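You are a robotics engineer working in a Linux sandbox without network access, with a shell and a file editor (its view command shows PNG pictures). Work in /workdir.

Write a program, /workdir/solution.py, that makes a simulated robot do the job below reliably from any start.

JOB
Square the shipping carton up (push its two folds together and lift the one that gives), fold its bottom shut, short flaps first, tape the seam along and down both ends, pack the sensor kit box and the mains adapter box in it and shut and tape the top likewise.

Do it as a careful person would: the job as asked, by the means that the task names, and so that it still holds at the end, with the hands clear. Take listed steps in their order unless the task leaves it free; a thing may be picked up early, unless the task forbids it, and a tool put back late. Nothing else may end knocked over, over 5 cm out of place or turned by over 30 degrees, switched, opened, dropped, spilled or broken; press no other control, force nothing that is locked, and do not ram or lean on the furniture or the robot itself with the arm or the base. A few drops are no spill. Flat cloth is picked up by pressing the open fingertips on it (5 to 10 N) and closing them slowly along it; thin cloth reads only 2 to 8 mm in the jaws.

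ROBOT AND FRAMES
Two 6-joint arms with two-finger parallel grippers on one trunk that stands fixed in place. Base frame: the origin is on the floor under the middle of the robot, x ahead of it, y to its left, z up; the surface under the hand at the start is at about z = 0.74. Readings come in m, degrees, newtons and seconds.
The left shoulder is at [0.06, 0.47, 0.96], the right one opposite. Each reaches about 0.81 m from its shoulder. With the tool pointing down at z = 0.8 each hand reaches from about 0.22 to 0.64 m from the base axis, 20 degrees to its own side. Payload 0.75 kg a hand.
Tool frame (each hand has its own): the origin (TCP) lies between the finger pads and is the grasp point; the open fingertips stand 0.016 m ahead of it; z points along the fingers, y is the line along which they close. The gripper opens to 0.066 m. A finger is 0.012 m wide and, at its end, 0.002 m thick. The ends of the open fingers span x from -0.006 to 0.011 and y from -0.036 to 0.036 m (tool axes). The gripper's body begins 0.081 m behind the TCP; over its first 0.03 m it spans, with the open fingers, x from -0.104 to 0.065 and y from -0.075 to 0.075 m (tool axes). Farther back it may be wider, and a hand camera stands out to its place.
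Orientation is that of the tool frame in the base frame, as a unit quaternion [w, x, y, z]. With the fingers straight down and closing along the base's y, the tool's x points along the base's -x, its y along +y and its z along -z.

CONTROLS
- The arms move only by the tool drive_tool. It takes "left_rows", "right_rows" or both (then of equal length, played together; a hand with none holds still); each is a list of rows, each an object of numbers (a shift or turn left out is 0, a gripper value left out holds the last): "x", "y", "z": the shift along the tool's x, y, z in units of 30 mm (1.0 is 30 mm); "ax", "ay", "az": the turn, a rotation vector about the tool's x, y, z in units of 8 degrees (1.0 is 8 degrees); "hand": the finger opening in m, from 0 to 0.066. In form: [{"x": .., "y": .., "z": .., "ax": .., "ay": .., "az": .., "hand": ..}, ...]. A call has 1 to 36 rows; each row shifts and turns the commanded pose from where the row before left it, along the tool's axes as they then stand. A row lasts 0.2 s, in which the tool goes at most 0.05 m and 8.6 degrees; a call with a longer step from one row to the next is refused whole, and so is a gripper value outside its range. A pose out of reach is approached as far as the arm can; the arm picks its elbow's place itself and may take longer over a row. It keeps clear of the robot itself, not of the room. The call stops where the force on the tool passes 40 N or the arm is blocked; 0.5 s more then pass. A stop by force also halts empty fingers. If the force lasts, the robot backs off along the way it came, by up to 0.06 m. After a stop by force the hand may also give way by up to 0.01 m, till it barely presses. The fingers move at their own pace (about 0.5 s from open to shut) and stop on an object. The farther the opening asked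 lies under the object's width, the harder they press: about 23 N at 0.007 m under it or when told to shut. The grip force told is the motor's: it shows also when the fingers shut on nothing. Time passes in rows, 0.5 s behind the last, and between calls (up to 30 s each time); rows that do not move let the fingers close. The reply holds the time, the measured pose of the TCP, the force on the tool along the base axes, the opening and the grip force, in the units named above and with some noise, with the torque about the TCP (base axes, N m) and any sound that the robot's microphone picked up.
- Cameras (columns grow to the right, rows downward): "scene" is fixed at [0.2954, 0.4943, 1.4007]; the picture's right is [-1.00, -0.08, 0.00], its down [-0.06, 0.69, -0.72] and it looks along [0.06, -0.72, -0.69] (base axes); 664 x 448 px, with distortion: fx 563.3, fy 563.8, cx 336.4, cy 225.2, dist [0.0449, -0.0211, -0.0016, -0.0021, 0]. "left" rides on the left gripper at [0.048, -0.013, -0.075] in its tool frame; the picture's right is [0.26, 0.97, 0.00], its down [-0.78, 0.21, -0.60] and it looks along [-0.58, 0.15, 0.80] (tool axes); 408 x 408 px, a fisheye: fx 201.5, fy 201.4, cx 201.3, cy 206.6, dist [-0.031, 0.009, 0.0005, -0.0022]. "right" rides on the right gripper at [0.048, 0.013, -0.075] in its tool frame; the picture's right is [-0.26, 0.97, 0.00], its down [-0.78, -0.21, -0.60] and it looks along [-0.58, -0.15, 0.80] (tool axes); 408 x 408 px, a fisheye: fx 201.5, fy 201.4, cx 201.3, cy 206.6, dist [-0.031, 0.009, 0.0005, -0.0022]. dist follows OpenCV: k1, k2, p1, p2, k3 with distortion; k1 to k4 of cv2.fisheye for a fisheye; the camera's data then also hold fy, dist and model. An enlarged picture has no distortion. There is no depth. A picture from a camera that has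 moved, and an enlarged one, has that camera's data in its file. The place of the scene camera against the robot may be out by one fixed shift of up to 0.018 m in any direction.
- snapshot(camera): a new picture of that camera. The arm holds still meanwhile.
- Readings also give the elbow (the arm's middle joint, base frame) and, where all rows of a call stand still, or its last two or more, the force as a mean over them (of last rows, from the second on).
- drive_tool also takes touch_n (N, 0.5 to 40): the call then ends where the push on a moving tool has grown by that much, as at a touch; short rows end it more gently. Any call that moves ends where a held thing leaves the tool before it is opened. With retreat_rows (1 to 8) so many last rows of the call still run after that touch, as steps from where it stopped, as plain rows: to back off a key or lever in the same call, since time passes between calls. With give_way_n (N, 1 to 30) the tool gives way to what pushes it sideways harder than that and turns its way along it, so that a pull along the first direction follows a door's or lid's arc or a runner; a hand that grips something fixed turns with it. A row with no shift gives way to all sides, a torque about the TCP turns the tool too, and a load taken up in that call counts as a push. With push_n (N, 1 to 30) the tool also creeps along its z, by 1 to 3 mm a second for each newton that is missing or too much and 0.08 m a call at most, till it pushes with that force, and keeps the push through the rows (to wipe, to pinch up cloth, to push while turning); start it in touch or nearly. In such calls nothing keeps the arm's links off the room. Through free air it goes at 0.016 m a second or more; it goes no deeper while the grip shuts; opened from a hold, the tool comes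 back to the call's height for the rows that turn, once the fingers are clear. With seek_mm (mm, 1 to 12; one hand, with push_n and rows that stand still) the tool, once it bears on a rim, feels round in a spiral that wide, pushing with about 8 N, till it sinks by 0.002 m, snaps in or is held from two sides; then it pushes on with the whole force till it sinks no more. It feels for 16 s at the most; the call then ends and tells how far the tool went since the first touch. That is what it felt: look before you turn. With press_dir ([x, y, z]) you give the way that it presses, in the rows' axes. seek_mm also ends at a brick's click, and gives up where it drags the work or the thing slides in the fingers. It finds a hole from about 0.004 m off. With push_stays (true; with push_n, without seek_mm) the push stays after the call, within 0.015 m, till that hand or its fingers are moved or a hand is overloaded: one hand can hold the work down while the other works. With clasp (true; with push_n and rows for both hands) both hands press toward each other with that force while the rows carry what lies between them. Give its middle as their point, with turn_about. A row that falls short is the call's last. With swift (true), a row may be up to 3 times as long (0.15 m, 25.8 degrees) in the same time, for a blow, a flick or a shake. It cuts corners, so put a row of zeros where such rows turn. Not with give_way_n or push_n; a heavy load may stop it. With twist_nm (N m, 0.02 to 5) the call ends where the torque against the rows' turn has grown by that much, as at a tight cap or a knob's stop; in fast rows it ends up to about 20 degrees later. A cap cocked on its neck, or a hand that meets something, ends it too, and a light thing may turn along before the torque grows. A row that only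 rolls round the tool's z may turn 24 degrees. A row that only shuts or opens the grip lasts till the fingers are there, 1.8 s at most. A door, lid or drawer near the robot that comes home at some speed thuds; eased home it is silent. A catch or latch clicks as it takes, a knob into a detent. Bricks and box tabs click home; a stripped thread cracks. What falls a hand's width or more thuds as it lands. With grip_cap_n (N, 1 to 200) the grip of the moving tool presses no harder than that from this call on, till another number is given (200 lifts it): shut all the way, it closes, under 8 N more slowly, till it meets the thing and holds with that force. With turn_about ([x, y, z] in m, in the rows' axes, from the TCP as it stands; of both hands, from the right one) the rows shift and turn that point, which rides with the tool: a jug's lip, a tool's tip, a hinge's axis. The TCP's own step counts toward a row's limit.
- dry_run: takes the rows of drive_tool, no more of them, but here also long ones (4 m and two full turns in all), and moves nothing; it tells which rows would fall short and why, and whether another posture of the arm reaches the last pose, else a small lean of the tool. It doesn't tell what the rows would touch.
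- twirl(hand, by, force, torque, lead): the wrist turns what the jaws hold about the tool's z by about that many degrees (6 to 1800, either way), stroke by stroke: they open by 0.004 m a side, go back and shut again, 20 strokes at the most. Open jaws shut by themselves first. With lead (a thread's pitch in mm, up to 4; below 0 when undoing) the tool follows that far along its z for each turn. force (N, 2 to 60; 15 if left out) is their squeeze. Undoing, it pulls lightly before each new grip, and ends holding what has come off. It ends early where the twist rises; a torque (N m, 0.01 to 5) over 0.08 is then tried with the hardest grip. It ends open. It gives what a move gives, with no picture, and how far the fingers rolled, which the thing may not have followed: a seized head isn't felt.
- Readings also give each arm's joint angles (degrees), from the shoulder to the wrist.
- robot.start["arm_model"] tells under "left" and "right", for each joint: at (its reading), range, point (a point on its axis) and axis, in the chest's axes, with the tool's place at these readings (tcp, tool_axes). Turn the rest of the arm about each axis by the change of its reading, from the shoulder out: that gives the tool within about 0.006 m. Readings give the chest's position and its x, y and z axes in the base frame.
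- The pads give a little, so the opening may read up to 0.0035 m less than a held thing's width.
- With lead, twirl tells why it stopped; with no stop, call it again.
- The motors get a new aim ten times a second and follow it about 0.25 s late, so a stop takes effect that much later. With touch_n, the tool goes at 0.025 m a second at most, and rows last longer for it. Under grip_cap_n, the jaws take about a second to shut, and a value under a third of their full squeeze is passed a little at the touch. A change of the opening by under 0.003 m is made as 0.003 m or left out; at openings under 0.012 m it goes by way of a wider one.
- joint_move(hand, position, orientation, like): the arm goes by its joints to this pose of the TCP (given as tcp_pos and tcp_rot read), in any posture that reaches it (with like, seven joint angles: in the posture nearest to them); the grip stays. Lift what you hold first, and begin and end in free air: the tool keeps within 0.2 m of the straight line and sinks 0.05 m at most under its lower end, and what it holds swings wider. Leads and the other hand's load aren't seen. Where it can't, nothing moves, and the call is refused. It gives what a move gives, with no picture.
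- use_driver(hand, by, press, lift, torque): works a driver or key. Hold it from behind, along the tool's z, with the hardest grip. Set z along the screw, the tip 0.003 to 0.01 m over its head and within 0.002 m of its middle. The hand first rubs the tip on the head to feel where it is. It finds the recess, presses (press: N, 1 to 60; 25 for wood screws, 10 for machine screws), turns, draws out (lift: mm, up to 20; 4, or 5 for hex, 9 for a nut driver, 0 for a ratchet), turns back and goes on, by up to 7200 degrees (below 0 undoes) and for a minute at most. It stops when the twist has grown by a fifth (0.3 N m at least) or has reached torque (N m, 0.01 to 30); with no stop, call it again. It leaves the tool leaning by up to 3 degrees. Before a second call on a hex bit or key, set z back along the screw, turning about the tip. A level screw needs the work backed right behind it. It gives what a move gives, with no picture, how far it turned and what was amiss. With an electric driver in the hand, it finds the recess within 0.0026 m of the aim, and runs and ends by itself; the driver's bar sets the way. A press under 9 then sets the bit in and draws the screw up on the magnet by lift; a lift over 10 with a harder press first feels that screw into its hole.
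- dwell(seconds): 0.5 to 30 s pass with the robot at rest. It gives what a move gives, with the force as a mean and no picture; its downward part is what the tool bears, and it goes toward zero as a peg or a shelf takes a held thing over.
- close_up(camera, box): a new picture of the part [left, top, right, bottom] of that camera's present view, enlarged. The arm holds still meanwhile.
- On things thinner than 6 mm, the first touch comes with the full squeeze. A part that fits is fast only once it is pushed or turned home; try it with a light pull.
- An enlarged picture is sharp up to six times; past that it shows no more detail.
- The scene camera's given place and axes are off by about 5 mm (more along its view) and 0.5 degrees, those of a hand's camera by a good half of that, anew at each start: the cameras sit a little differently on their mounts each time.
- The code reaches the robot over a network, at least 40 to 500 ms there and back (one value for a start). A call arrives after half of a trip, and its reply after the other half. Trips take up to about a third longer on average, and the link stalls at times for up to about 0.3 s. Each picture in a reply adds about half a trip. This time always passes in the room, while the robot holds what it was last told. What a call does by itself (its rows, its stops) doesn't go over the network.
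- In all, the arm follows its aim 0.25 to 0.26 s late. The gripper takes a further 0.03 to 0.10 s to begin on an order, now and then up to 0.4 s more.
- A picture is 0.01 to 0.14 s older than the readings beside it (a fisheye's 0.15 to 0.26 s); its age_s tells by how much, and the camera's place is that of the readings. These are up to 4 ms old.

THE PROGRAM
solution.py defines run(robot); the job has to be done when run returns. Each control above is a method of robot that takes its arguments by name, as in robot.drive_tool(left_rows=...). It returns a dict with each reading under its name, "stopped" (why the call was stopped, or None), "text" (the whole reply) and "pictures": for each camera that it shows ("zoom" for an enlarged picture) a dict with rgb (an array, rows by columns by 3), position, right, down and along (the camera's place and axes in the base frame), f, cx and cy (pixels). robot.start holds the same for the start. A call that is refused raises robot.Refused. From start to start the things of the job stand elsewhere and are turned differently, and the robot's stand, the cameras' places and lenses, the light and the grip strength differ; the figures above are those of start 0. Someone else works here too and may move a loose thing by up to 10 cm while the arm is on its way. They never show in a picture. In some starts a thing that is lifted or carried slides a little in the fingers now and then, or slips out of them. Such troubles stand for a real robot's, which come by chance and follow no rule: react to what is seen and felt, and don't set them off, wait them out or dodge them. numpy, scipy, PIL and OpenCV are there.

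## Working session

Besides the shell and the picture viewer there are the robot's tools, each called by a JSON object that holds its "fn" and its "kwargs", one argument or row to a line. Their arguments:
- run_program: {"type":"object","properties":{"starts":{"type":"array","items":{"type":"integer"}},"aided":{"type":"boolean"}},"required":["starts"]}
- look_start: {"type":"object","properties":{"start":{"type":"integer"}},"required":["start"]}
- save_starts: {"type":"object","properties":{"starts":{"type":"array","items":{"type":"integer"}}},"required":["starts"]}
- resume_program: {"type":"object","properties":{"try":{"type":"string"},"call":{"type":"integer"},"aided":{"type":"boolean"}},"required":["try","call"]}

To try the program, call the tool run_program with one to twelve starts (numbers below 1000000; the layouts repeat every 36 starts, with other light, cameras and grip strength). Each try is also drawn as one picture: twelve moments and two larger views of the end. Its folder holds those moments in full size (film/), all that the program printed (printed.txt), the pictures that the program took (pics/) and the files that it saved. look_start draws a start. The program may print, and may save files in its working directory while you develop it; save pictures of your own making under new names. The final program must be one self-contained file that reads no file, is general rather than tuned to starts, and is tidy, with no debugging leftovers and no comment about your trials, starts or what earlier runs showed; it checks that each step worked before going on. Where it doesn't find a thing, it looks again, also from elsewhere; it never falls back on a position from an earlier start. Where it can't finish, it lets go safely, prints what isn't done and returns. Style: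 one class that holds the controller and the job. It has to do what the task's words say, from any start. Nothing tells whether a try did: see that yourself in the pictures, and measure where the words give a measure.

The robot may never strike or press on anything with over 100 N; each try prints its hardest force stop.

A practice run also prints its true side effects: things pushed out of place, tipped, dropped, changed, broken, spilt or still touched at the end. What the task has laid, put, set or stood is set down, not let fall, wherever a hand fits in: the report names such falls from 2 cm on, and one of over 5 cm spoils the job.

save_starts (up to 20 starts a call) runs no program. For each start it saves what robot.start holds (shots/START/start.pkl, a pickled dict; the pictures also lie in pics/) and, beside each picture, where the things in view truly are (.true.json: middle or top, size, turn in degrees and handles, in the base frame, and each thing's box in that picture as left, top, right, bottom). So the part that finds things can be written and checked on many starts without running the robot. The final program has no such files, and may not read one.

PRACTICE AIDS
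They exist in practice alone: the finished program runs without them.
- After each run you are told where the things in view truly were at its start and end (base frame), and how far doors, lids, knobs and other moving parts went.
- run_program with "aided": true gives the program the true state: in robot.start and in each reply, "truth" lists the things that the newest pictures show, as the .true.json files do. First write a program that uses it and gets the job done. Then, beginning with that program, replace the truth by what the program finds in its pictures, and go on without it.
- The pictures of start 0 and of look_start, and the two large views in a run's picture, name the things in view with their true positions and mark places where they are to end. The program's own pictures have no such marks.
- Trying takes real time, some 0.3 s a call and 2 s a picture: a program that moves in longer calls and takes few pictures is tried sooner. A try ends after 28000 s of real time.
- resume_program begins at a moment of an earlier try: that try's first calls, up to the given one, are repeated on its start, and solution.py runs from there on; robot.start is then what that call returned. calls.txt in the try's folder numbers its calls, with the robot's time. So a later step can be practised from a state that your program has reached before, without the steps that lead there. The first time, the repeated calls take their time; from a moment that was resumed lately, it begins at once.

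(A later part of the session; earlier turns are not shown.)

View /workdir/tmp/m.png

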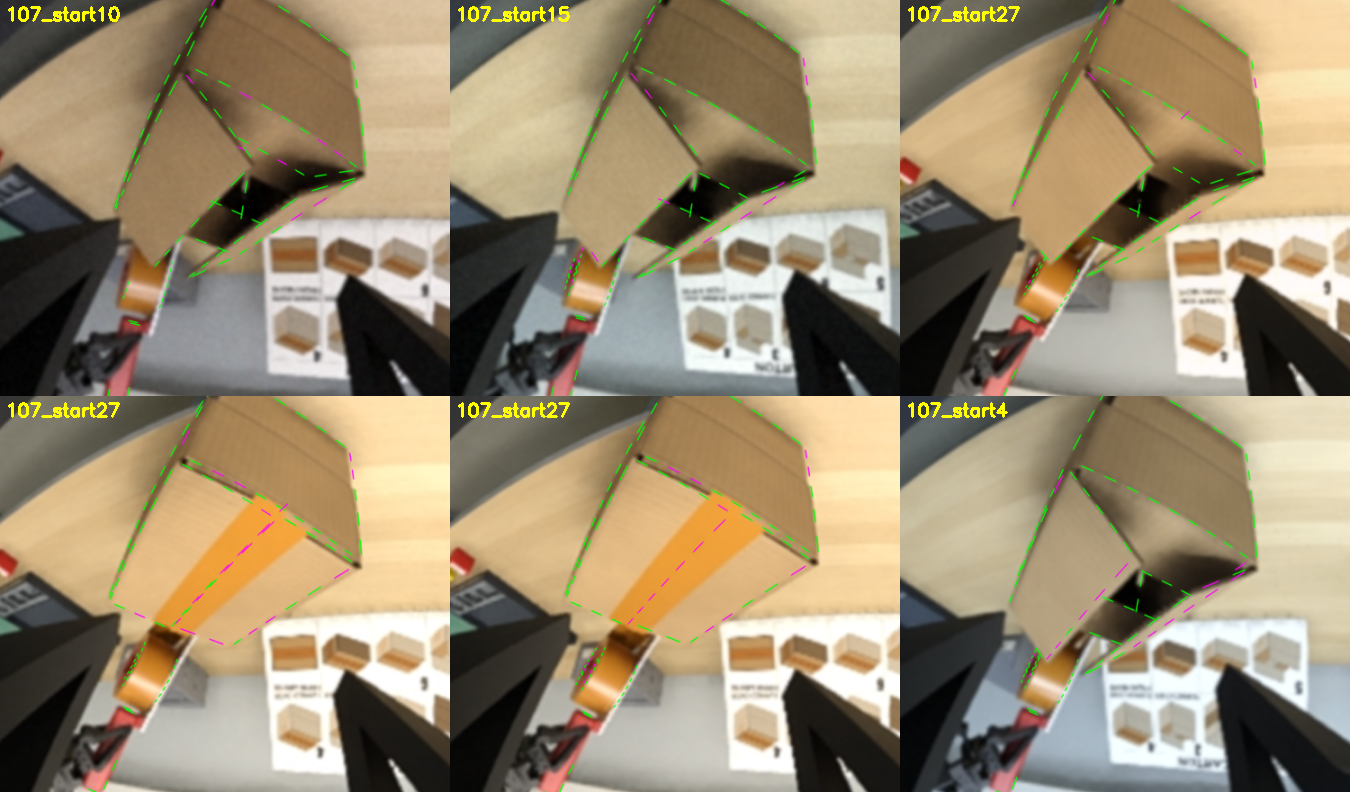

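```bash
cd /workdir; wc -l src/*.py dev/*.py; cat src/a_geom.py src/c_arm.py
```

```text
   164 src/a_geom.py
   260 src/b_see.py
   332 src/c_arm.py
   192 src/d_sight.py
   579 src/e_job.py
   322 src/f_tape.py
    42 dev/aid.py
    18 dev/all.py
    25 dev/exp1.py
     2 dev/fake.py
    84 dev/harness.py
    16 dev/layouts.py
   236 dev/lib.py
    47 dev/offline.py
    26 dev/vis.py
  2345 total
from contextlib import suppress
from functools import partial
from itertools import cycle, product

import numpy as np
import cv2
from scipy.linalg import block_diag
from scipy.spatial.transform import Rotation

X, Y, Z = np.eye(3)
HANDS = ("left", "right")
SIDE = {"left": 1, "right": -1}
ATTEMPTS = 5

# The arm: link lengths (m), joint ranges (degrees) and the fingertips' lead over the TCP.
ELBOW = np.array([0.0596, 0.0, 0.3])
FOREARM, HAND, TIP = 0.3, 0.1998, 0.016
JOINTS = [0, 1, 3, 4, 5, 6]
LOW = np.array([-175.0, -104, 2, -175, -105, -175]) + 2
HIGH = np.array([175.0, 70, 178, 175, 126, 175]) - 2
STIFFNESS = np.array([45.0, 230, 200, 60, 45, 10.5])
LAG = np.array([0.2, 0.55, 0.42, 0.1, 0.2, 0.3])
SAG = np.array([0.0, 0.35, 0.3, 0.3, 0.0, -0.3])
TABLE, DECK = 0.74, 0.833

# The carton's frame: x along the seam to the robot's left, y across it to the near side, origin amid the walls.
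LONG, WIDE, LOW_HINGE, HIGH_HINGE, FLAP, SKIN = 0.107, 0.0765, 0.0465, 0.0505, 0.075, 0.002
FLAPS = {"left": X, "right": -X, "near": Y, "far": -Y}
MIDDLE_HEIGHT = {"lying": TABLE + WIDE + SKIN, "inverted": TABLE + HIGH_HINGE + FLAP, "upright": TABLE + HIGH_HINGE + SKIN}
KIT, ADAPTER, GUN, PACK = "sensor kit box", "mains adapter box", "tape gun", "flat carton"
BOXES = {ADAPTER: np.array([0.082, 0.05, 0.04]), KIT: np.array([0.11, 0.054, 0.04])}
BOX_BALLS = np.array([(along, 0, 0, 0.032) for along in (-0.03, 0, 0.03)])

# The tape gun's frame: origin amid its handle, x towards the roller, z along the roller's axle.
TAIL, GRASP, ROLL, ROLLER = np.array([(-0.042, 0, 0), (0.038, 0, -0.003), (0.1255, 0.027, 0), (0.23, -0.033, 0)])
NOSE = np.array([0.244, 0, -0.028])
GUN_BALLS = np.array([(-0.045, 0, 0, 0.022), (-0.005, 0, 0, 0.022), (*ROLL, 0.062),
                      (0.19, -0.02, 0, 0.033), (0.226, -0.028, 0, 0.028)])


class Trouble(Exception):
    """A step that could not be done."""


def require(condition, trouble):
    if not condition:
        raise Trouble(trouble)


def vec(*values):
    return np.array(values, float)


def unit(v):
    return np.asarray(v, float) / np.linalg.norm(v)


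def wrap(degrees, period=360):
    return (degrees + period / 2) % period - period / 2


def turn(axis, degrees):
    """Rotation matrices about base axis 0, 1 or 2, for one angle or an array of them."""
    a = np.radians(degrees)
    R = np.zeros(np.shape(a) + (3, 3))
    i, j = (axis + 1) % 3, (axis + 2) % 3
    R[..., axis, axis] = 1
    R[..., i, i] = R[..., j, j] = np.cos(a)
    R[..., j, i] = np.sin(a)
    R[..., i, j] = -np.sin(a)
    return R


def rotvec(R):
    return Rotation.from_matrix(R).as_rotvec()


def rotation(v):
    return Rotation.from_rotvec(v).as_matrix()


def heading(degrees):
    return turn(2, degrees)[:, 0]


def bearing(v):
    return float(np.degrees(np.arctan2(v[1], v[0])))


def aim(yaw, pitch, roll=0):
    """Tool axes: pointing along `yaw`, `pitch` below the level; at roll 0 the camera bracket is on top."""
    return turn(2, yaw) @ turn(1, 90 + pitch) @ turn(2, roll)


def tips_at(point, R):
    """The tool pose that puts the fingertips at a point."""
    return np.asarray(point, float) - TIP * R[:, 2], R


def blend(a, b, t):
    return a[0] + (b[0] - a[0]) * t, rotation(rotvec(b[1] @ a[1].T) * t) @ a[1]


def block(centre, size, R=np.eye(3)):
    """A cuboid to keep clear of."""
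    return np.asarray(centre, float), np.asarray(size, float) / 2, R


def gap_to(solid, points):
    centre, half, R = solid
    d = np.abs((points - centre) @ R) - half
    return np.linalg.norm(np.maximum(d, 0), axis=-1) + np.minimum(d.max(axis=-1), 0)


def steps(a, b, shift, degrees, whole=True):
    """How many steps of at most this shift and turn lead from one pose to another."""
    angle = np.degrees(np.arccos(np.clip((np.sum(a[1] * b[1]) - 1) / 2, -1, 1)))
    count = max(np.linalg.norm(b[0] - a[0]) / shift, angle / degrees)
    return max(1, int(np.ceil(count))) if whole else count


def between(poses):
    """The poses with others filled in between them."""
    filled = [poses[0]]
    for a, b in zip(poses, poses[1:]):
        parts = steps(a, b, 0.04, 12)
        filled += [blend(a, b, (k + 1) / parts) for k in range(parts)]
    return filled


def least(choices):
    """The lowest score among some hands' chosen ways."""
    return min(choice[3] for choice in choices)


def flap_frame(name, angle):
    """In the carton's frame: the middle of an upper flap's hinge, and its axes along, away from and off the hinge."""
    out, a = FLAPS[name], np.radians(angle)
    hinge = out * (LONG, WIDE, 0) + Z * (LOW_HINGE if out[0] else HIGH_HINGE)
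    return hinge, np.column_stack([np.cross(Z, out), Z * np.cos(a) - out * np.sin(a), out * np.cos(a) + Z * np.sin(a)])


GUN_TOOL = aim(0, 51, 180)
# How the gun can lie: its axes at yaw 0, and its handle's height over the table.
LIES = {"face up": (np.eye(3), 0.029), "face down": (turn(0, 180), 0.029),
        "on its roll": (turn(1, -21) @ turn(0, -90), 0.033), "on its roller": (turn(1, -7) @ turn(0, 90), 0.018)}
# Opening the flat carton: the angle of its short walls, and the push along them (N).
OPENING = [(11, 6), (11, 9), (11, 12), (25, 11), (40, 9), (55, 7), (72, 6), (92, 6), (108, 6), (124, 5), (108, 5), (92, 4)]
SHORT_FOLD = (0, 25, 50, 75, 100, 122)
# How a box goes in: its middle along the seam and over the table, and how far the hand leans to the left.
SET_DOWN = {ADAPTER: [(-0.03, 0.22, 18), (-0.035, 0.08, 18), (-0.052, 0.045, 18)],
            KIT: [(-0.015, 0.22, 14), (0, 0.13, 5), (0.015, 0.08, 0), (0.015, 0.047, 0), (0, 0.044, 0), (0, 0.028, 0)]}
# The roller's way: its axle along the seam and up, the gun's lean ahead, and the push along the seam and up (N).
TAPE_START = [(-0.16, 0.003, -20, 0, 0), (-0.135, 0.003, -20, 0, 0), (-0.1213, 0.003, -20, 2.5, 0), (-0.1213, 0.025, -20, 2.5, 1.5)]
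TAPE_ON = [(-0.1213, 0.05, -20, 2.5, 1.5), (-0.1213, 0.069, -20, 0.5, 1.5), (-0.105, 0.07, -15, 1, 0),
           (-0.095, 0.0648, -10, 1, -5), (-0.06, 0.0648, 0, 1, -6), (-0.02, 0.0648, 15, 1, -6)]
TAPE_OFF = [(0.01, 0.0648, 19, 1, -6), (0.04, 0.0648, 23, 0.5, -5.5), (0.07, 0.0648, 28, 0.5, -5), (0.097, 0.0648, 38, 0, -4),
            (0.111, 0.065, 46, 0, -2), (0.1218, 0.056, 53, -1, -0.5), (0.1213, 0.049, 58, -4.5, 0), (0.1213, 0.038, 62, -4.5, 0)]
TAPE_END = [(0.1213, 0.028, 62, -4.5, 0), (0.1213, 0.019, 62, -4.5, 0)]
TAPE_CUT = [(0.1213, 0.012, 62, -4.5, 0), (0.1213, 0.013, 52, -4, 0), (0.1213, 0.014, 44, -4, 0), (0.1213, 0.014, 37, -3, 0)]
TAPE_CLEAR = [(0.155, 0.019, 38, 0, 0), (0.15, 0.09, 25, 0, 0), (-0.08, 0.11, 0, 0, 0)]
# Where else to look for the carton: changes of its x, y and yaw, the least first.
NEARBY = sorted(product((0, 0.045, -0.045, 0.09, -0.09), (0, 0.045, -0.045, 0.09, -0.09), (0, 22, -22)),
                key=lambda move: np.hypot(*move[:2]) + 0.002 * abs(move[2]))
class Arms:
    def __init__(self, robot):
        self.robot = robot
        self.state = robot.start
        self.shoulder = {h: vec(0.06, 0.47 * SIDE[h], 0.96) for h in HANDS}
        self.offset = {h: np.zeros(6) for h in HANDS}
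        self.command = {h: self.reading(h)[1] for h in HANDS}
        self.in_step = {h: False for h in HANDS}
        self.target = {h: self.joints(h) for h in HANDS}
        self.bias = {h: np.zeros(6) for h in HANDS}
        self.trend = {h: np.zeros(6) for h in HANDS}
        self.push = {h: np.zeros(3) for h in HANDS}
        self.working_point = {h: TIP * Z for h in HANDS}
        self.solids = {"deck": block((-0.13, 0, DECK - 0.2), (0.6, 1.6, 0.4))}
        self.held = {}
        self.bumps = {h: [] for h in HANDS}
        self.heard = ""
        self.random = np.random.default_rng(0)

    # ---- readings

    def call(self, name, **arguments):
        reply = getattr(self.robot, name)(**arguments)
        if "left_tcp_pos" in reply:
            self.state = reply
        self.heard += reply["text"].partition("heard:")[2].partition("\n")[0]
        for h in HANDS if reply.get("stopped") else ():
            self.command[h], self.target[h] = self.reading(h)[1], self.joints(h)
            self.bias[h], self.push[h], self.in_step[h] = np.zeros(6), np.zeros(3), False
        return reply

    def reading(self, hand):
        """The joint angles and the tool's pose as the motors tell them."""
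        w, x, y, z = self.state[hand + "_tcp_rot"]
        pose = vec(*self.state[hand + "_tcp_pos"]), Rotation.from_quat([x, y, z, w]).as_matrix()
        return vec(*self.state[hand + "_joint angles"])[JOINTS], pose

    def corrected(self, hand, q, pose):
        """The tool's true pose at a reading, by the joint offsets that the calibration has found."""
        (p0, R0), (p1, R1) = self.forward(hand, q), self.forward(hand, q + self.offset[hand])
        return pose[0] + p1 - p0, R1 @ R0.T @ pose[1]

    def pose(self, hand):
        return self.corrected(hand, *self.reading(hand))

    def tips(self, hand):
        p, R = self.pose(hand)
        return p + TIP * R[:, 2]

    def joints(self, hand):
        return self.reading(hand)[0] + self.offset[hand]

    def opening(self, hand):
        return self.state[hand + "_grip_width"]

    def has_lost(self, hand):
        return hand in self.held and self.opening(hand) < self.held[hand]["width"] - 0.006

    def goal(self, hand):
        return self.forward(hand, self.target[hand])

    # ---- kinematics

    def links(self, hand, q):
        """Elbow, wrist, TCP, tool axes and joint axes for one set of joint angles or an array of them."""
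        q = np.asarray(q, float)
        s = -SIDE[hand]
        R1 = turn(2, s * q[..., 0])
        R2 = R1 @ turn(1, q[..., 1])
        R3 = R2 @ turn(1, q[..., 2])
        R4 = R3 @ turn(2, s * q[..., 3])
        R = R4 @ turn(1, q[..., 4]) @ turn(2, s * q[..., 5])
        elbow = self.shoulder[hand] + R2 @ ELBOW
        wrist = elbow + FOREARM * R3[..., 2]
        axes = [s * R1[..., 2], R1[..., 1], R1[..., 1], s * R3[..., 2], R4[..., 1], s * R[..., 2]]
        return elbow, wrist, wrist + HAND * R[..., 2], R, axes

    def forward(self, hand, q):
        return self.links(hand, q)[2:4]

    def levers(self, hand, q, point):
        """For each joint, its axis and how far it shifts a point of the tool per radian."""
        elbow, wrist, tcp, R, axes = self.links(hand, q)
        pivots = np.array([self.shoulder[hand]] * 2 + [elbow] + [wrist] * 3)
        return np.array(axes), np.cross(axes, tcp + R @ point - pivots)

    def yielding(self, hand, q, force):
        """How far the soft joints give (degrees) when the hand's working point presses with a force."""
        return np.degrees(self.levers(hand, q, self.working_point[hand])[1] @ force / STIFFNESS)

    def spare(self, hand, q):
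        """How many degrees joint angles keep from the joints' limits and from a straight wrist or elbow."""
        q = q - self.offset[hand]
        return min((q - LOW).min(), (HIGH - q).min(), np.abs(q[..., 4]).min() - 8, (q[..., 2].min() - 21) / 2.5)

    def inverse(self, hand, pose, bend):
        """Joint angles for a pose with the wrist bent to the side `bend` (+1 or -1); None if out of reach."""
        p, R = pose
        s = -SIDE[hand]
        w = p - HAND * R[:, 2] - self.shoulder[hand]
        upper, lean = np.linalg.norm(ELBOW), np.arctan2(ELBOW[0], ELBOW[2])
        c = (w @ w - upper ** 2 - FOREARM ** 2) / (2 * upper * FOREARM)
        if abs(c) > 0.99:
            return None
        e = np.arccos(c)
        q2 = np.arctan2(np.hypot(w[0], w[1]), w[2]) - np.arctan2(FOREARM * np.sin(e), upper + FOREARM * c) - lean
        M = (turn(2, bearing(w)) @ turn(1, np.degrees(q2 + e + lean))).T @ R
        q = np.degrees([s * np.arctan2(w[1], w[0]), q2, e + lean,
                        s * np.arctan2(bend * M[1, 2], bend * M[0, 2]),
                        bend * np.arccos(np.clip(M[2, 2], -1, 1)),
                        s * np.arctan2(bend * M[2, 1], -bend * M[2, 0])])
        return q if self.spare(hand, q) >= 0 else None

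    def follow(self, hand, poses, bend):
        """Joint angles along a row of close poses; None if the wrist would jump or a pose is out of reach."""
        path = []
        for pose in poses:
            q = self.inverse(hand, pose, bend)
            if q is None or (path and np.abs(q - path[-1]).max() > 60):
                return None
            path.append(q)

    # ---- keeping clear

    def spheres(self, hand, q, width=None, loaded=True):
        """Balls that cover the hand, its load and the arm: centres (..., n, 3) and radii."""
        y = (self.opening(hand) if width is None else width) / 2
        fingers = [(0, s * (y + out), z, r) for s in (-1, 1)
                   for out, z, r in ((0.001, 0.009, 0.007), (0.004, -0.008, 0.011), (0.008, -0.03, 0.017),
                                     (0.012, -0.058, 0.024))]
        body = [(0, -0.056, -0.092, 0.021), (0, 0.056, -0.092, 0.021), (0, 0, -0.1, 0.035),
                (0.047, -0.013 * SIDE[hand], -0.088, 0.02), (-0.08, 0, -0.1, 0.028), (-0.05, 0, -0.125, 0.028),
                (0, 0, -0.15, 0.035)]
        local = np.vstack([fingers, body, *([self.held[hand]["balls"]] if loaded and hand in self.held else [])])
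        elbow, wrist, tcp, R, _ = self.links(hand, q)
        tool = tcp[..., None, :] + np.einsum("...ij,nj->...ni", R, local[:, :3])
        arm = [wrist + (elbow - wrist) * t for t in np.linspace(0, 1, 6)]
        arm += [elbow + (self.shoulder[hand] - elbow) * t for t in (0.25, 0.5, 0.75, 1)]
        return np.concatenate([tool, np.stack(arm, -2)], -2), np.r_[local[:, 3], [0.038] * 6, [0.05] * 4]

    def clearance(self, hand, q, ignore=(), width=None):
        """The least distance of the arm at each set of joint angles from the known things and from the robot."""
        points, radii = self.spheres(hand, q, width, "load" not in ignore)
        low = slice(8 * ("table" in ignore), -2)
        gaps = [(points[..., low, 2] - TABLE - radii[low]).min(-1)]
        gaps += [(gap_to(solid, points) - radii).min(-1) for name, solid in self.solids.items() if name not in ignore]
        pairs = [(points[..., 8:-10, :], radii[8:-10], points[..., -8:, :], radii[-8:] - 0.02)]
        if "mate" not in ignore:
            mate = HANDS[hand == "left"]
            pairs.append((points, radii, *self.spheres(mate, self.target[mate])))
        for a, ra, b, rb in pairs:
            apart = np.linalg.norm(a[..., :, None, :] - b[..., None, :, :], axis=-1) - ra[:, None] - rb
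            gaps.append(apart.min((-1, -2)))
        return np.min(gaps, axis=0)

    def choose(self, options, ignore=(), width=None, bends=(1, -1)):
        """Of (hand, poses, merit) options, the one that its arm goes through most freely: hand, poses, bend, score."""
        best = None, None, None, 0
        for hand, way, merit in sorted(options, key=lambda option: -option[2]):
            for bend in bends if 12 * merit > best[3] else ():
                path = self.follow(hand, between(way), bend)
                if path is not None:
                    gap = self.clearance(hand, path, ["mate", *ignore], width).min()
                    detour = np.abs(path[0] - self.target[hand]).max() / (600 if hand in self.held else 4000)
                    bumps = sum(np.abs(path - q).max(1).min() < 12 for q in self.bumps[hand])
                    score = min(self.spare(hand, path) + 2, 1000 * gap, 12) * merit * (1 - detour) * 0.3 ** bumps
                    if score > best[3]:
                        best = hand, way, bend, score
        return best

    def route(self, hand, end):
        """Corners in joint space from where the arm is to `end`, clear of everything known."""
        start = self.target[hand]
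        weight = vec(1.0, 1.0, 0.8, 0.4, 0.5, 0.25)
        ends = self.clearance(hand, np.array([start, end]))

        def free(a, b):
            q = np.linspace(a, b, int(np.abs((b - a) * weight).max() / 1.5) + 2)
            need = 0.04
            for at, gap in zip((start, end), ends):
                need = np.minimum(need, gap - 0.002 + 0.001 * np.linalg.norm((q - at) * weight, axis=1))
            return np.all(self.clearance(hand, q) >= need)

        line = [blend(self.forward(hand, start), self.forward(hand, end), t) for t in np.linspace(0, 1, 17)]
        arcs = (self.follow(hand, [(p + Z * lift * np.sin(np.pi * k / 16), R) for k, (p, R) in enumerate(line)], np.sign(end[4]))
                for lift in (0, 0.03, 0.06, 0.1, 0.14) if hand in self.held and start[4] * end[4] > 0)
        for corners in (*arcs, [start, end]):
            if corners is not None and all(map(free, corners, corners[1:])):
                return corners
        trees = [[(start, None)], [(end, None)]]
        for attempt in range(1500):
            mine, theirs = trees[attempt % 2], trees[1 - attempt % 2]
            base = mine[self.random.integers(len(mine))][0]
            q = base + self.random.normal(0, 12, 6) / weight + vec(0, -6, -3, 0, 0, 0)
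            q = np.clip(q, np.maximum(LOW, vec(-40, -70, 20, -175, -105, -175)), HIGH)
            near = min(mine, key=lambda node: np.linalg.norm((node[0] - q) * weight))
            if not free(near[0], q):
                continue
            mine.append((q, near))
            near = min(theirs, key=lambda node: np.linalg.norm((node[0] - q) * weight))
            if free(q, near[0]):
                halves = []
                for node in (mine[-1], near)[::1 - 2 * (attempt % 2)]:
                    halves.append([])
                    while node:
                        halves[-1].append(node[0])
                        node = node[1]
                corners = halves[0][::-1] + halves[1]
                for _ in range(40):
                    i = self.random.integers(1, len(corners) - 1) if len(corners) > 2 else 0
                    for share in (1, 0.5, 0.2) if i else ():
                        q = corners[i] + share * ((corners[i - 1] + corners[i + 1]) / 2 - corners[i])
                        if free(corners[i - 1], q) and free(q, corners[i + 1]):
                            corners[i:i + 1] = [] if share == 1 else [q]
                            break
                return corners
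        raise Trouble(f"no clear way for the {hand} arm")

    # ---- moving

    def play(self, paths, grip=None, push=None, **options):
        """Run joint paths of equal length. `push` gives the force that a hand is to press with at each point."""
        count = len(next(iter(paths.values())))
        poses = {}
        for h, path in paths.items():
            aims = []
            for q, force in zip(path, np.broadcast_to((push or {}).get(h, self.push[h]), (count, 3))):
                self.trend[h] = np.clip(self.trend[h] + (q - self.target[h]) / 0.15, -1, 1)
                self.target[h], self.push[h] = q, force
                aims.append(q - self.offset[h] + self.bias[h] + LAG * self.trend[h] - SAG + self.yielding(h, q, force))
            poses[h] = [self.command[h]] + list(zip(*self.forward(h, np.clip(aims, LOW - 1.5, HIGH + 1.5))))
        rows = {h: [] for h in paths}
        for i in range(count):
            parts = max(steps(poses[h][i], poses[h][i + 1], 0.048, 8.4) for h in paths)
            for h in paths:
                for k in range(parts):
                    (p0, R0), (p, R) = (blend(poses[h][i], poses[h][i + 1], t / parts) for t in (k, k + 1))
                    step = np.r_[R0.T @ (p - p0) / 0.03, np.degrees(rotvec(R0.T @ R)) / 8]
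                    rows[h].append(dict(zip(("x", "y", "z", "ax", "ay", "az"), step.tolist())))
        for h in paths:
            self.command[h] = poses[h][-1]
            if grip and h in grip:
                rows[h][0]["hand"] = float(grip[h])
        for first in range(0, len(rows[h]), 36):
            reply = self.call("drive_tool", **{h + "_rows": rows[h][first:first + 36] for h in rows}, **options)
            if reply["stopped"]:
                for h in paths:
                    self.bumps[h].append(self.target[h])
                raise Trouble(reply["stopped"].partition(" (the")[0])
            for h in paths:
                self.in_step[h] &= "out of reach" not in reply["text"]
                if self.has_lost(h):
                    raise Trouble(f"the {self.held[h]['name']} has slipped out")

    def go(self, pace=0.025, grip=None, push=None, **ways):
        """Move each named hand in straight lines through a pose or a list of poses, `pace` m a row.

        `push` gives the force that a hand is to press with at its pose, or one for each of its poses."""
        ways = {h: [self.goal(h)] + ([way] if isinstance(way, tuple) else list(way)) for h, way in ways.items()}
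        pushes = {h: [self.push[h], *np.broadcast_to((push or {}).get(h, self.push[h]), (len(way) - 1, 3))]
                  for h, way in ways.items()}
        poses, forces = {h: [] for h in ways}, {h: [] for h in ways}
        for i in range(max(map(len, ways.values())) - 1):
            legs = {h: np.minimum((i, i + 1), len(way) - 1) for h, way in ways.items()}
            parts = max(steps(ways[h][a], ways[h][b], pace, min(7, 400 * pace)) for h, (a, b) in legs.items())
            for h, (a, b) in legs.items():
                poses[h] += [blend(ways[h][a], ways[h][b], (k + 1) / parts) for k in range(parts)]
                forces[h] += list(np.linspace(pushes[h][a], pushes[h][b], parts + 1)[1:])
        paths = {h: self.follow(h, poses[h], np.sign(self.target[h][4])) for h in ways}
        require(all(path is not None for path in paths.values()), "a move lies out of reach")
        self.play(paths, grip, forces)

    def shift(self, pace=0.025, grip=None, **moves):
        """Move hands by vectors, ending any push."""
        self.go(pace, grip, {h: np.zeros(3) for h in moves},
                **{h: (self.goal(h)[0] + move, self.goal(h)[1]) for h, move in moves.items()})

    def approach(self, *choices, grip=None, exactly=True):
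        """Take hands through free air to the first poses of their chosen ways, and give the ways by hand."""
        for hand, way, bend, _ in choices:
            if hand is None:
                raise Trouble("no hand can reach")
            self.swing(hand, self.inverse(hand, way[0], bend), grip)
        if exactly:
            self.settle(*(choice[0] for choice in choices))
        return {choice[0]: choice[1] for choice in choices}

    def swing(self, hand, end, grip=None):
        corners, path = self.route(hand, end), []
        for a, b in zip(corners, corners[1:]):
            fine = list(zip(*self.forward(hand, np.linspace(a, b, 21))))
            parts = max(20 * max(steps(p, q, 0.04, 7.5, whole=False) for p, q in zip(fine, fine[1:])),
                        np.abs(b - a).max() / 8)
            path += list(np.linspace(a, b, int(parts * (1.3 if hand in self.held else 1)) + 2)[1:])
        self.bias[hand] = np.zeros(6)
        self.play({hand: path}, None if grip is None else {hand: grip}, {hand: np.zeros(3)})
        if not self.in_step[hand] or np.linalg.norm(self.pose(hand)[0] - self.goal(hand)[0]) > 0.015:
            p, R = self.command[hand]
            x, y, z, w = Rotation.from_matrix(R).as_quat().tolist()
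            with suppress(self.robot.Refused):
                self.call("joint_move", hand=hand, position=p.tolist(), orientation=[w, x, y, z],
                          like=list(self.state[hand + "_joint angles"]))
                self.in_step[hand] = True

    def settle(self, *hands, within=0.002):
        """Take out what the soft joints lag behind their aim, in free air."""
        for _ in range(4):
            off = [h for h in hands if np.linalg.norm(self.pose(h)[0] - self.goal(h)[0]) > within]
            if not off:
                break
            for h in off:
                short = self.target[h] - self.joints(h)
                self.bias[h] = np.clip(self.bias[h] + 0.7 * short, -2, 2)
                self.trend[h] = np.clip(self.trend[h] + short / 0.2, -1, 1)
            self.play({h: [self.target[h]] * 2 for h in off})

    def grip(self, **widths):
        self.call("drive_tool", **{h + "_rows": [{"hand": float(w)}] for h, w in widths.items()})

    def release(self, hand, width=0.066):
        self.grip(**{hand: width})
        self.held.pop(hand, None)
        self.working_point[hand] = TIP * Z

    def back_off(self):
        """Draw both hands back and up from whatever they touch, as far as they can go."""
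        for h in HANDS:
            if self.tips(h)[2] < TABLE + 0.22:
                for move in (-0.03 * self.goal(h)[1][:, 2], 0.03 * Z, 0.03 * Z):
                    with suppress(Trouble):
                        self.shift(0.012, **{h: move})
```

```bash
cd /workdir; cat src/d_sight.py
```

```text
class Sight(Arms):
    def __init__(self, robot):
        super().__init__(robot)
        self.mount = {h: np.zeros(3) for h in HANDS}
        one_arm = np.diag([0.6, 0.5, 0.6, 2.7, 1.2, 2.8]) ** 2
        self.doubt = block_diag(one_arm, one_arm)
        self.things = {}
        self.lie = "face up"
        self.solids["unknown"] = block((0.55, 0, TABLE), (0.7, 1.6, 0.26))

    # ---- looking

    def look(self, hand):
        picture = self.call("snapshot", camera=hand)["pictures"][hand]
        q, (p, R) = self.reading(hand)
        y = self.opening(hand) / 2
        mate = HANDS[hand == "left"]
        fingers = [(0.002, s * (y + out), z, r) for s in (-1, 1)
                   for out, z, r in ((0.001, 0.011, 0.008), (0.004, 0, 0.011), (0.008, -0.013, 0.015),
                                     (0.013, -0.028, 0.02), (0.022, -0.04, 0.026), (0.02, -0.06, 0.026))]
        view = {key: picture[key] for key in ("f", "fy", "cx", "cy", "dist")}
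        view.update(hand=hand, reading=(q, (p, R)), colour=cv2.GaussianBlur(picture["rgb"].astype("f4"), (0, 0), 0.7) + 12,
                    camera=((picture["position"] - p) @ R, np.array([picture[k] for k in ("right", "down", "along")]) @ R),
                    fingers=np.array(fingers), mate=self.spheres(mate, self.joints(mate)))
        return self.placed(view)

    def placed(self, view):
        """A view with its camera and the robot's outline where the calibration now puts them."""
        hand, (q, pose) = view["hand"], view["reading"]
        p, R = self.corrected(hand, q, pose)
        axes, shifts = self.levers(hand, q + self.offset[hand], TIP * Z)
        slopes = np.zeros((6, 2, 6))
        slopes[:, HANDS.index(hand)] = np.hstack([axes, np.radians(shifts)]).T
        centres, radii = view["mate"]
        return dict(view, position=p + R @ (view["camera"][0] + self.mount[hand]), axes=view["camera"][1] @ R.T,
                    tips=p + TIP * R[:, 2], slopes=slopes.reshape(6, 12),
                    robot=(np.vstack([p + view["fingers"][:, :3] @ R.T, centres]), np.r_[view["fingers"][:, 3], radii + 0.008]))

    def watch(self, hand, point, attitudes, distance):
        """Look at a point from the first of the (yaw, pitch, roll) attitudes that can be had, or else from the shoulder."""
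        tools = [aim(*attitude) for attitude in attitudes]
        tools += [aim(bearing(point - self.shoulder[hand]), pitch) for pitch in (55, 70, 38)]
        options = [(hand, [tips_at(point - R[:, 2] * distance, R)], 0.9 ** k) for k, R in enumerate(tools)]
        self.approach(self.choose(options, width=0.066), grip=0.066, exactly=False)
        return self.look(hand)

    def overview(self, hand, pitches=(92, 66)):
        """Look over a hand's half of the table."""
        y = 0.14 if hand == "left" else -0.3
        spots = [(vec(0.34 + (92 - pitch) * 0.0015, y, 1.05), pitch) for pitch in pitches]
        return [self.watch(hand, spot, [(0, pitch), (0, pitch - 8), (0, pitch + 8)], 0) for spot, pitch in spots]

    def fit(self, views, shape, guess, scatter, reaches=(20, 8, 4)):
        """Fit a shape's values and corrections of the joint offsets, whose common covariance is `scatter`."""
        n = len(guess)
        slopes = block_diag(np.eye(n), np.vstack([view["slopes"] for view in views]))
        noise = np.r_[np.zeros(n), np.tile([0.25] * 3 + [0.001] * 3, len(views))]
        prior, spread = np.r_[guess, np.zeros(6 * len(views))], slopes @ scatter @ slopes.T + np.diag(noise ** 2)
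        values, left, quality = align(views, shape, prior, spread, reaches)
        gain = np.linalg.solve(spread, slopes @ scatter).T
        return np.r_[guess, np.zeros(12)] + gain @ (values - prior), scatter - gain @ (spread - left) @ gain.T, quality

    def locate(self, views, shape, guess, spread):
        """A shape's values near a guess, and the share of its outline that shows there."""
        values, _, quality = self.fit(views, shape, guess, block_diag(np.diag(spread) ** 2, self.doubt))
        return values[:-12], quality

    def shape_of(self, name, floor, lie):
        if name == GUN:
            axes, height = LIES[lie]
            return lambda v: gun_shape(vec(v[0], v[1], TABLE + height), turn(2, v[2]) @ axes)
        if name == PACK:
            return pack_shape
        return box_shape(name, floor, carton_shape(self.stance)(self.carton_state()[1])[0] if self.stance == "upright" else ())

    def search(self, name, views, floor=TABLE):
        """Where on the table or the deck a thing shows in some views; None if it doesn't."""
        best, merit = None, 0
        for guess, score in candidates(views, name, floor):
            for end, lie in product((0,) if name in BOXES else (0, 180), LIES if name == GUN else [self.lie]):
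                values, quality = self.locate(views, self.shape_of(name, floor, lie), guess + (0, 0, end), (0.012, 0.012, 5))
                if 'LOUD' in globals(): print('   search', name, lie, values, round(score, 2), round(quality, 2))
                on_deck = gap_to(self.solids["deck"], vec(*values[:2], DECK - 0.01)) < 0
                least = 0.3 if name == PACK else 0.48
                if on_deck == (floor == DECK) and score > 0.12 and quality > least and score * quality ** 2 > merit:
                    best, merit, self.lie = values, score * quality ** 2, lie
        return best

    def note_place(self, name, values, floor=TABLE):
        """Keep a thing's place (x, y, yaw) and keep clear of it."""
        x, y, yaw = values
        height = {GUN: LIES[self.lie][1], PACK: 0.007}.get(name, 0.02)
        centre, R = vec(x, y, floor + height), turn(2, yaw)
        self.things[name] = centre, wrap(yaw)
        if name == GUN:
            R = R @ LIES[self.lie][0]
            self.solids[GUN] = block(centre + R @ (0.157, 0.018, 0), (0.172, 0.127, 0.058), R)
            self.solids["handle"] = block(centre, (0.14, 0.03, 0.04), R)
        else:
            self.solids[name] = block(centre, (0.36, 0.25, 0.014) if name == PACK else BOXES[name], R)

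    def find(self, name, views=()):
        """Find a thing in the views at hand, or else in new ones from elsewhere."""
        for pitches in (None, (92, 66), (80, 55)):
            if pitches:
                views = self.overview("left", pitches) + self.overview("right", pitches)
            for floor in (TABLE, DECK) if name in BOXES else (TABLE,):
                if views and (values := self.search(name, views, floor)) is not None:
                    return self.note_place(name, values, floor)
        raise Trouble(f"can't find the {name}")

    def recheck(self, name, views):
        """Look for a thing where it was, or else all over the table; tell by how much its place has changed."""
        before, yaw = self.things[name]
        floor = DECK if before[2] > DECK else TABLE
        values, quality = self.locate(views, self.shape_of(name, floor, self.lie), (*before[:2], yaw), (0.008, 0.008, 4))
        if 'DRAW' in globals(): print('   recheck', name, values, round(quality, 2))
        if quality > (0.38 if name == PACK else 0.55):
            self.note_place(name, values, floor)
        else:
            self.find(name, views)
        centre, now = self.things[name]
        return np.linalg.norm(centre - before) + 0.001 * abs(wrap(now - yaw))

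    # ---- getting ready

    def calibrate(self, views):
        """Find the joints' offsets from how the flat carton shows in one view after another."""
        scatter = None
        for view in views:
            view, quality = self.placed(view), 0
            if scatter is not None:
                values, narrowed, quality = self.fit([view], pack_shape, place, scatter, (30, 14, 7, 4))
            if quality < 0.38 and (guess := self.search(PACK, [view])) is not None:
                fresh = block_diag(np.diag([0.04, 0.04, 8]) ** 2, self.doubt)
                values, narrowed, quality = self.fit([view], pack_shape, guess, fresh)
            if 'LOUD' in globals(): print('   calib', view['hand'], round(quality, 2), values if quality else '')
            if quality >= 0.38:
                place, scatter, self.doubt = values[:3], narrowed, narrowed[3:, 3:]
                self.note_place(PACK, place)
                for hand, change in zip(HANDS, values[3:].reshape(2, 6)):
                    self.offset[hand] = self.offset[hand] + change
                    self.target[hand] = self.target[hand] + change

    def map_table(self, views):
        """Find the table's near edge and what else stands on the table."""
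        matches, sights = zip(*(chart(view, "table", TABLE) for view in views))
        free = np.any([cv2.medianBlur(match.astype(np.float32), 5) > 0.38 for match in matches], 0)
        seen = np.any(sights, 0)
        share = free.sum(1) / np.maximum(seen.sum(1), 20)
        self.edge = GRID[np.argmax(share > 0.5), 0, 0]
        other = seen & ~free & (GRID[..., 0] > self.edge + 0.02)
        for name in (KIT, ADAPTER, GUN, "handle"):
            other &= gap_to(self.solids[name], GRID + Z * (TABLE + 0.02)) > (0.012 if name in BOXES else 0.03)
        tall = cv2.morphologyEx(other.astype(np.uint8), cv2.MORPH_OPEN, np.ones((9, 9), np.uint8)) > 0
        fronts = np.where(tall, GRID[..., 0], 1.0).min(0)
        first = 0
        for j in range(1, len(fronts) + 1):
            if j == len(fronts) or np.ptp(fronts[first:j + 1]) > 0.02:
                x, (y0, y1) = fronts[first:j].min(), GRID[0, [first, j - 1], 1]
                if x < self.edge + 0.5:
                    self.solids[f"clutter {j}"] = block((x + 0.2, (y0 + y1) / 2, TABLE), (0.43, y1 - y0 + 0.03, 0.26))
                first = j
        self.solids["back"] = block((self.edge + 0.65, 0, TABLE), (0.3, 1.6, 0.62))
        del self.solids["unknown"]

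    def survey(self):
        views = {}
        for hand in HANDS if self.tips("right")[1] < -0.15 else HANDS[::-1]:
            self.mount[hand] = np.zeros(3)
            views[hand] = self.overview(hand)
            view = dict(views[hand][-1], robot=(np.zeros((0, 3)), np.zeros(0)))
            p, R = self.pose(hand)
            error = align([view], finger_shape(p, R), np.zeros(6), np.diag([0.25] * 3 + [0.003] * 3) ** 2, (14, 6, 3))[0]
            self.mount[hand] = error[3:] @ R - 0.002 * Z
        views = [self.placed(view) for view in views["right"] + views["left"]]
        self.find(PACK, views)
        for hand, attitudes in (("right", [(80, 70, 0), (60, 52, 90)]), ("left", [(-45, 68, 0), (-90, 55, 0), (-90, 52, 90)])):
            for yaw, pitch, roll in attitudes:
                others = [(yaw * share, pitch - lower, roll) for lower in (0, 10, 20) for share in (1, 0.7, 0.45)]
                with suppress(Trouble):
                    views.append(self.watch(hand, self.things[PACK][0], others, 0.24))
            self.stand_by(hand)
        self.calibrate(views)
        views = [self.placed(view) for view in views]
        for name in (GUN, KIT, ADAPTER):
            self.find(name, views[:4])
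        self.map_table(views)

    def stand_by(self, *hands):
        for hand in hands:
            self.approach(self.choose([(hand, [tips_at(vec(0.3, 0.36 * SIDE[hand], 1.06), aim(0, 80))], 1)]), exactly=False)
```

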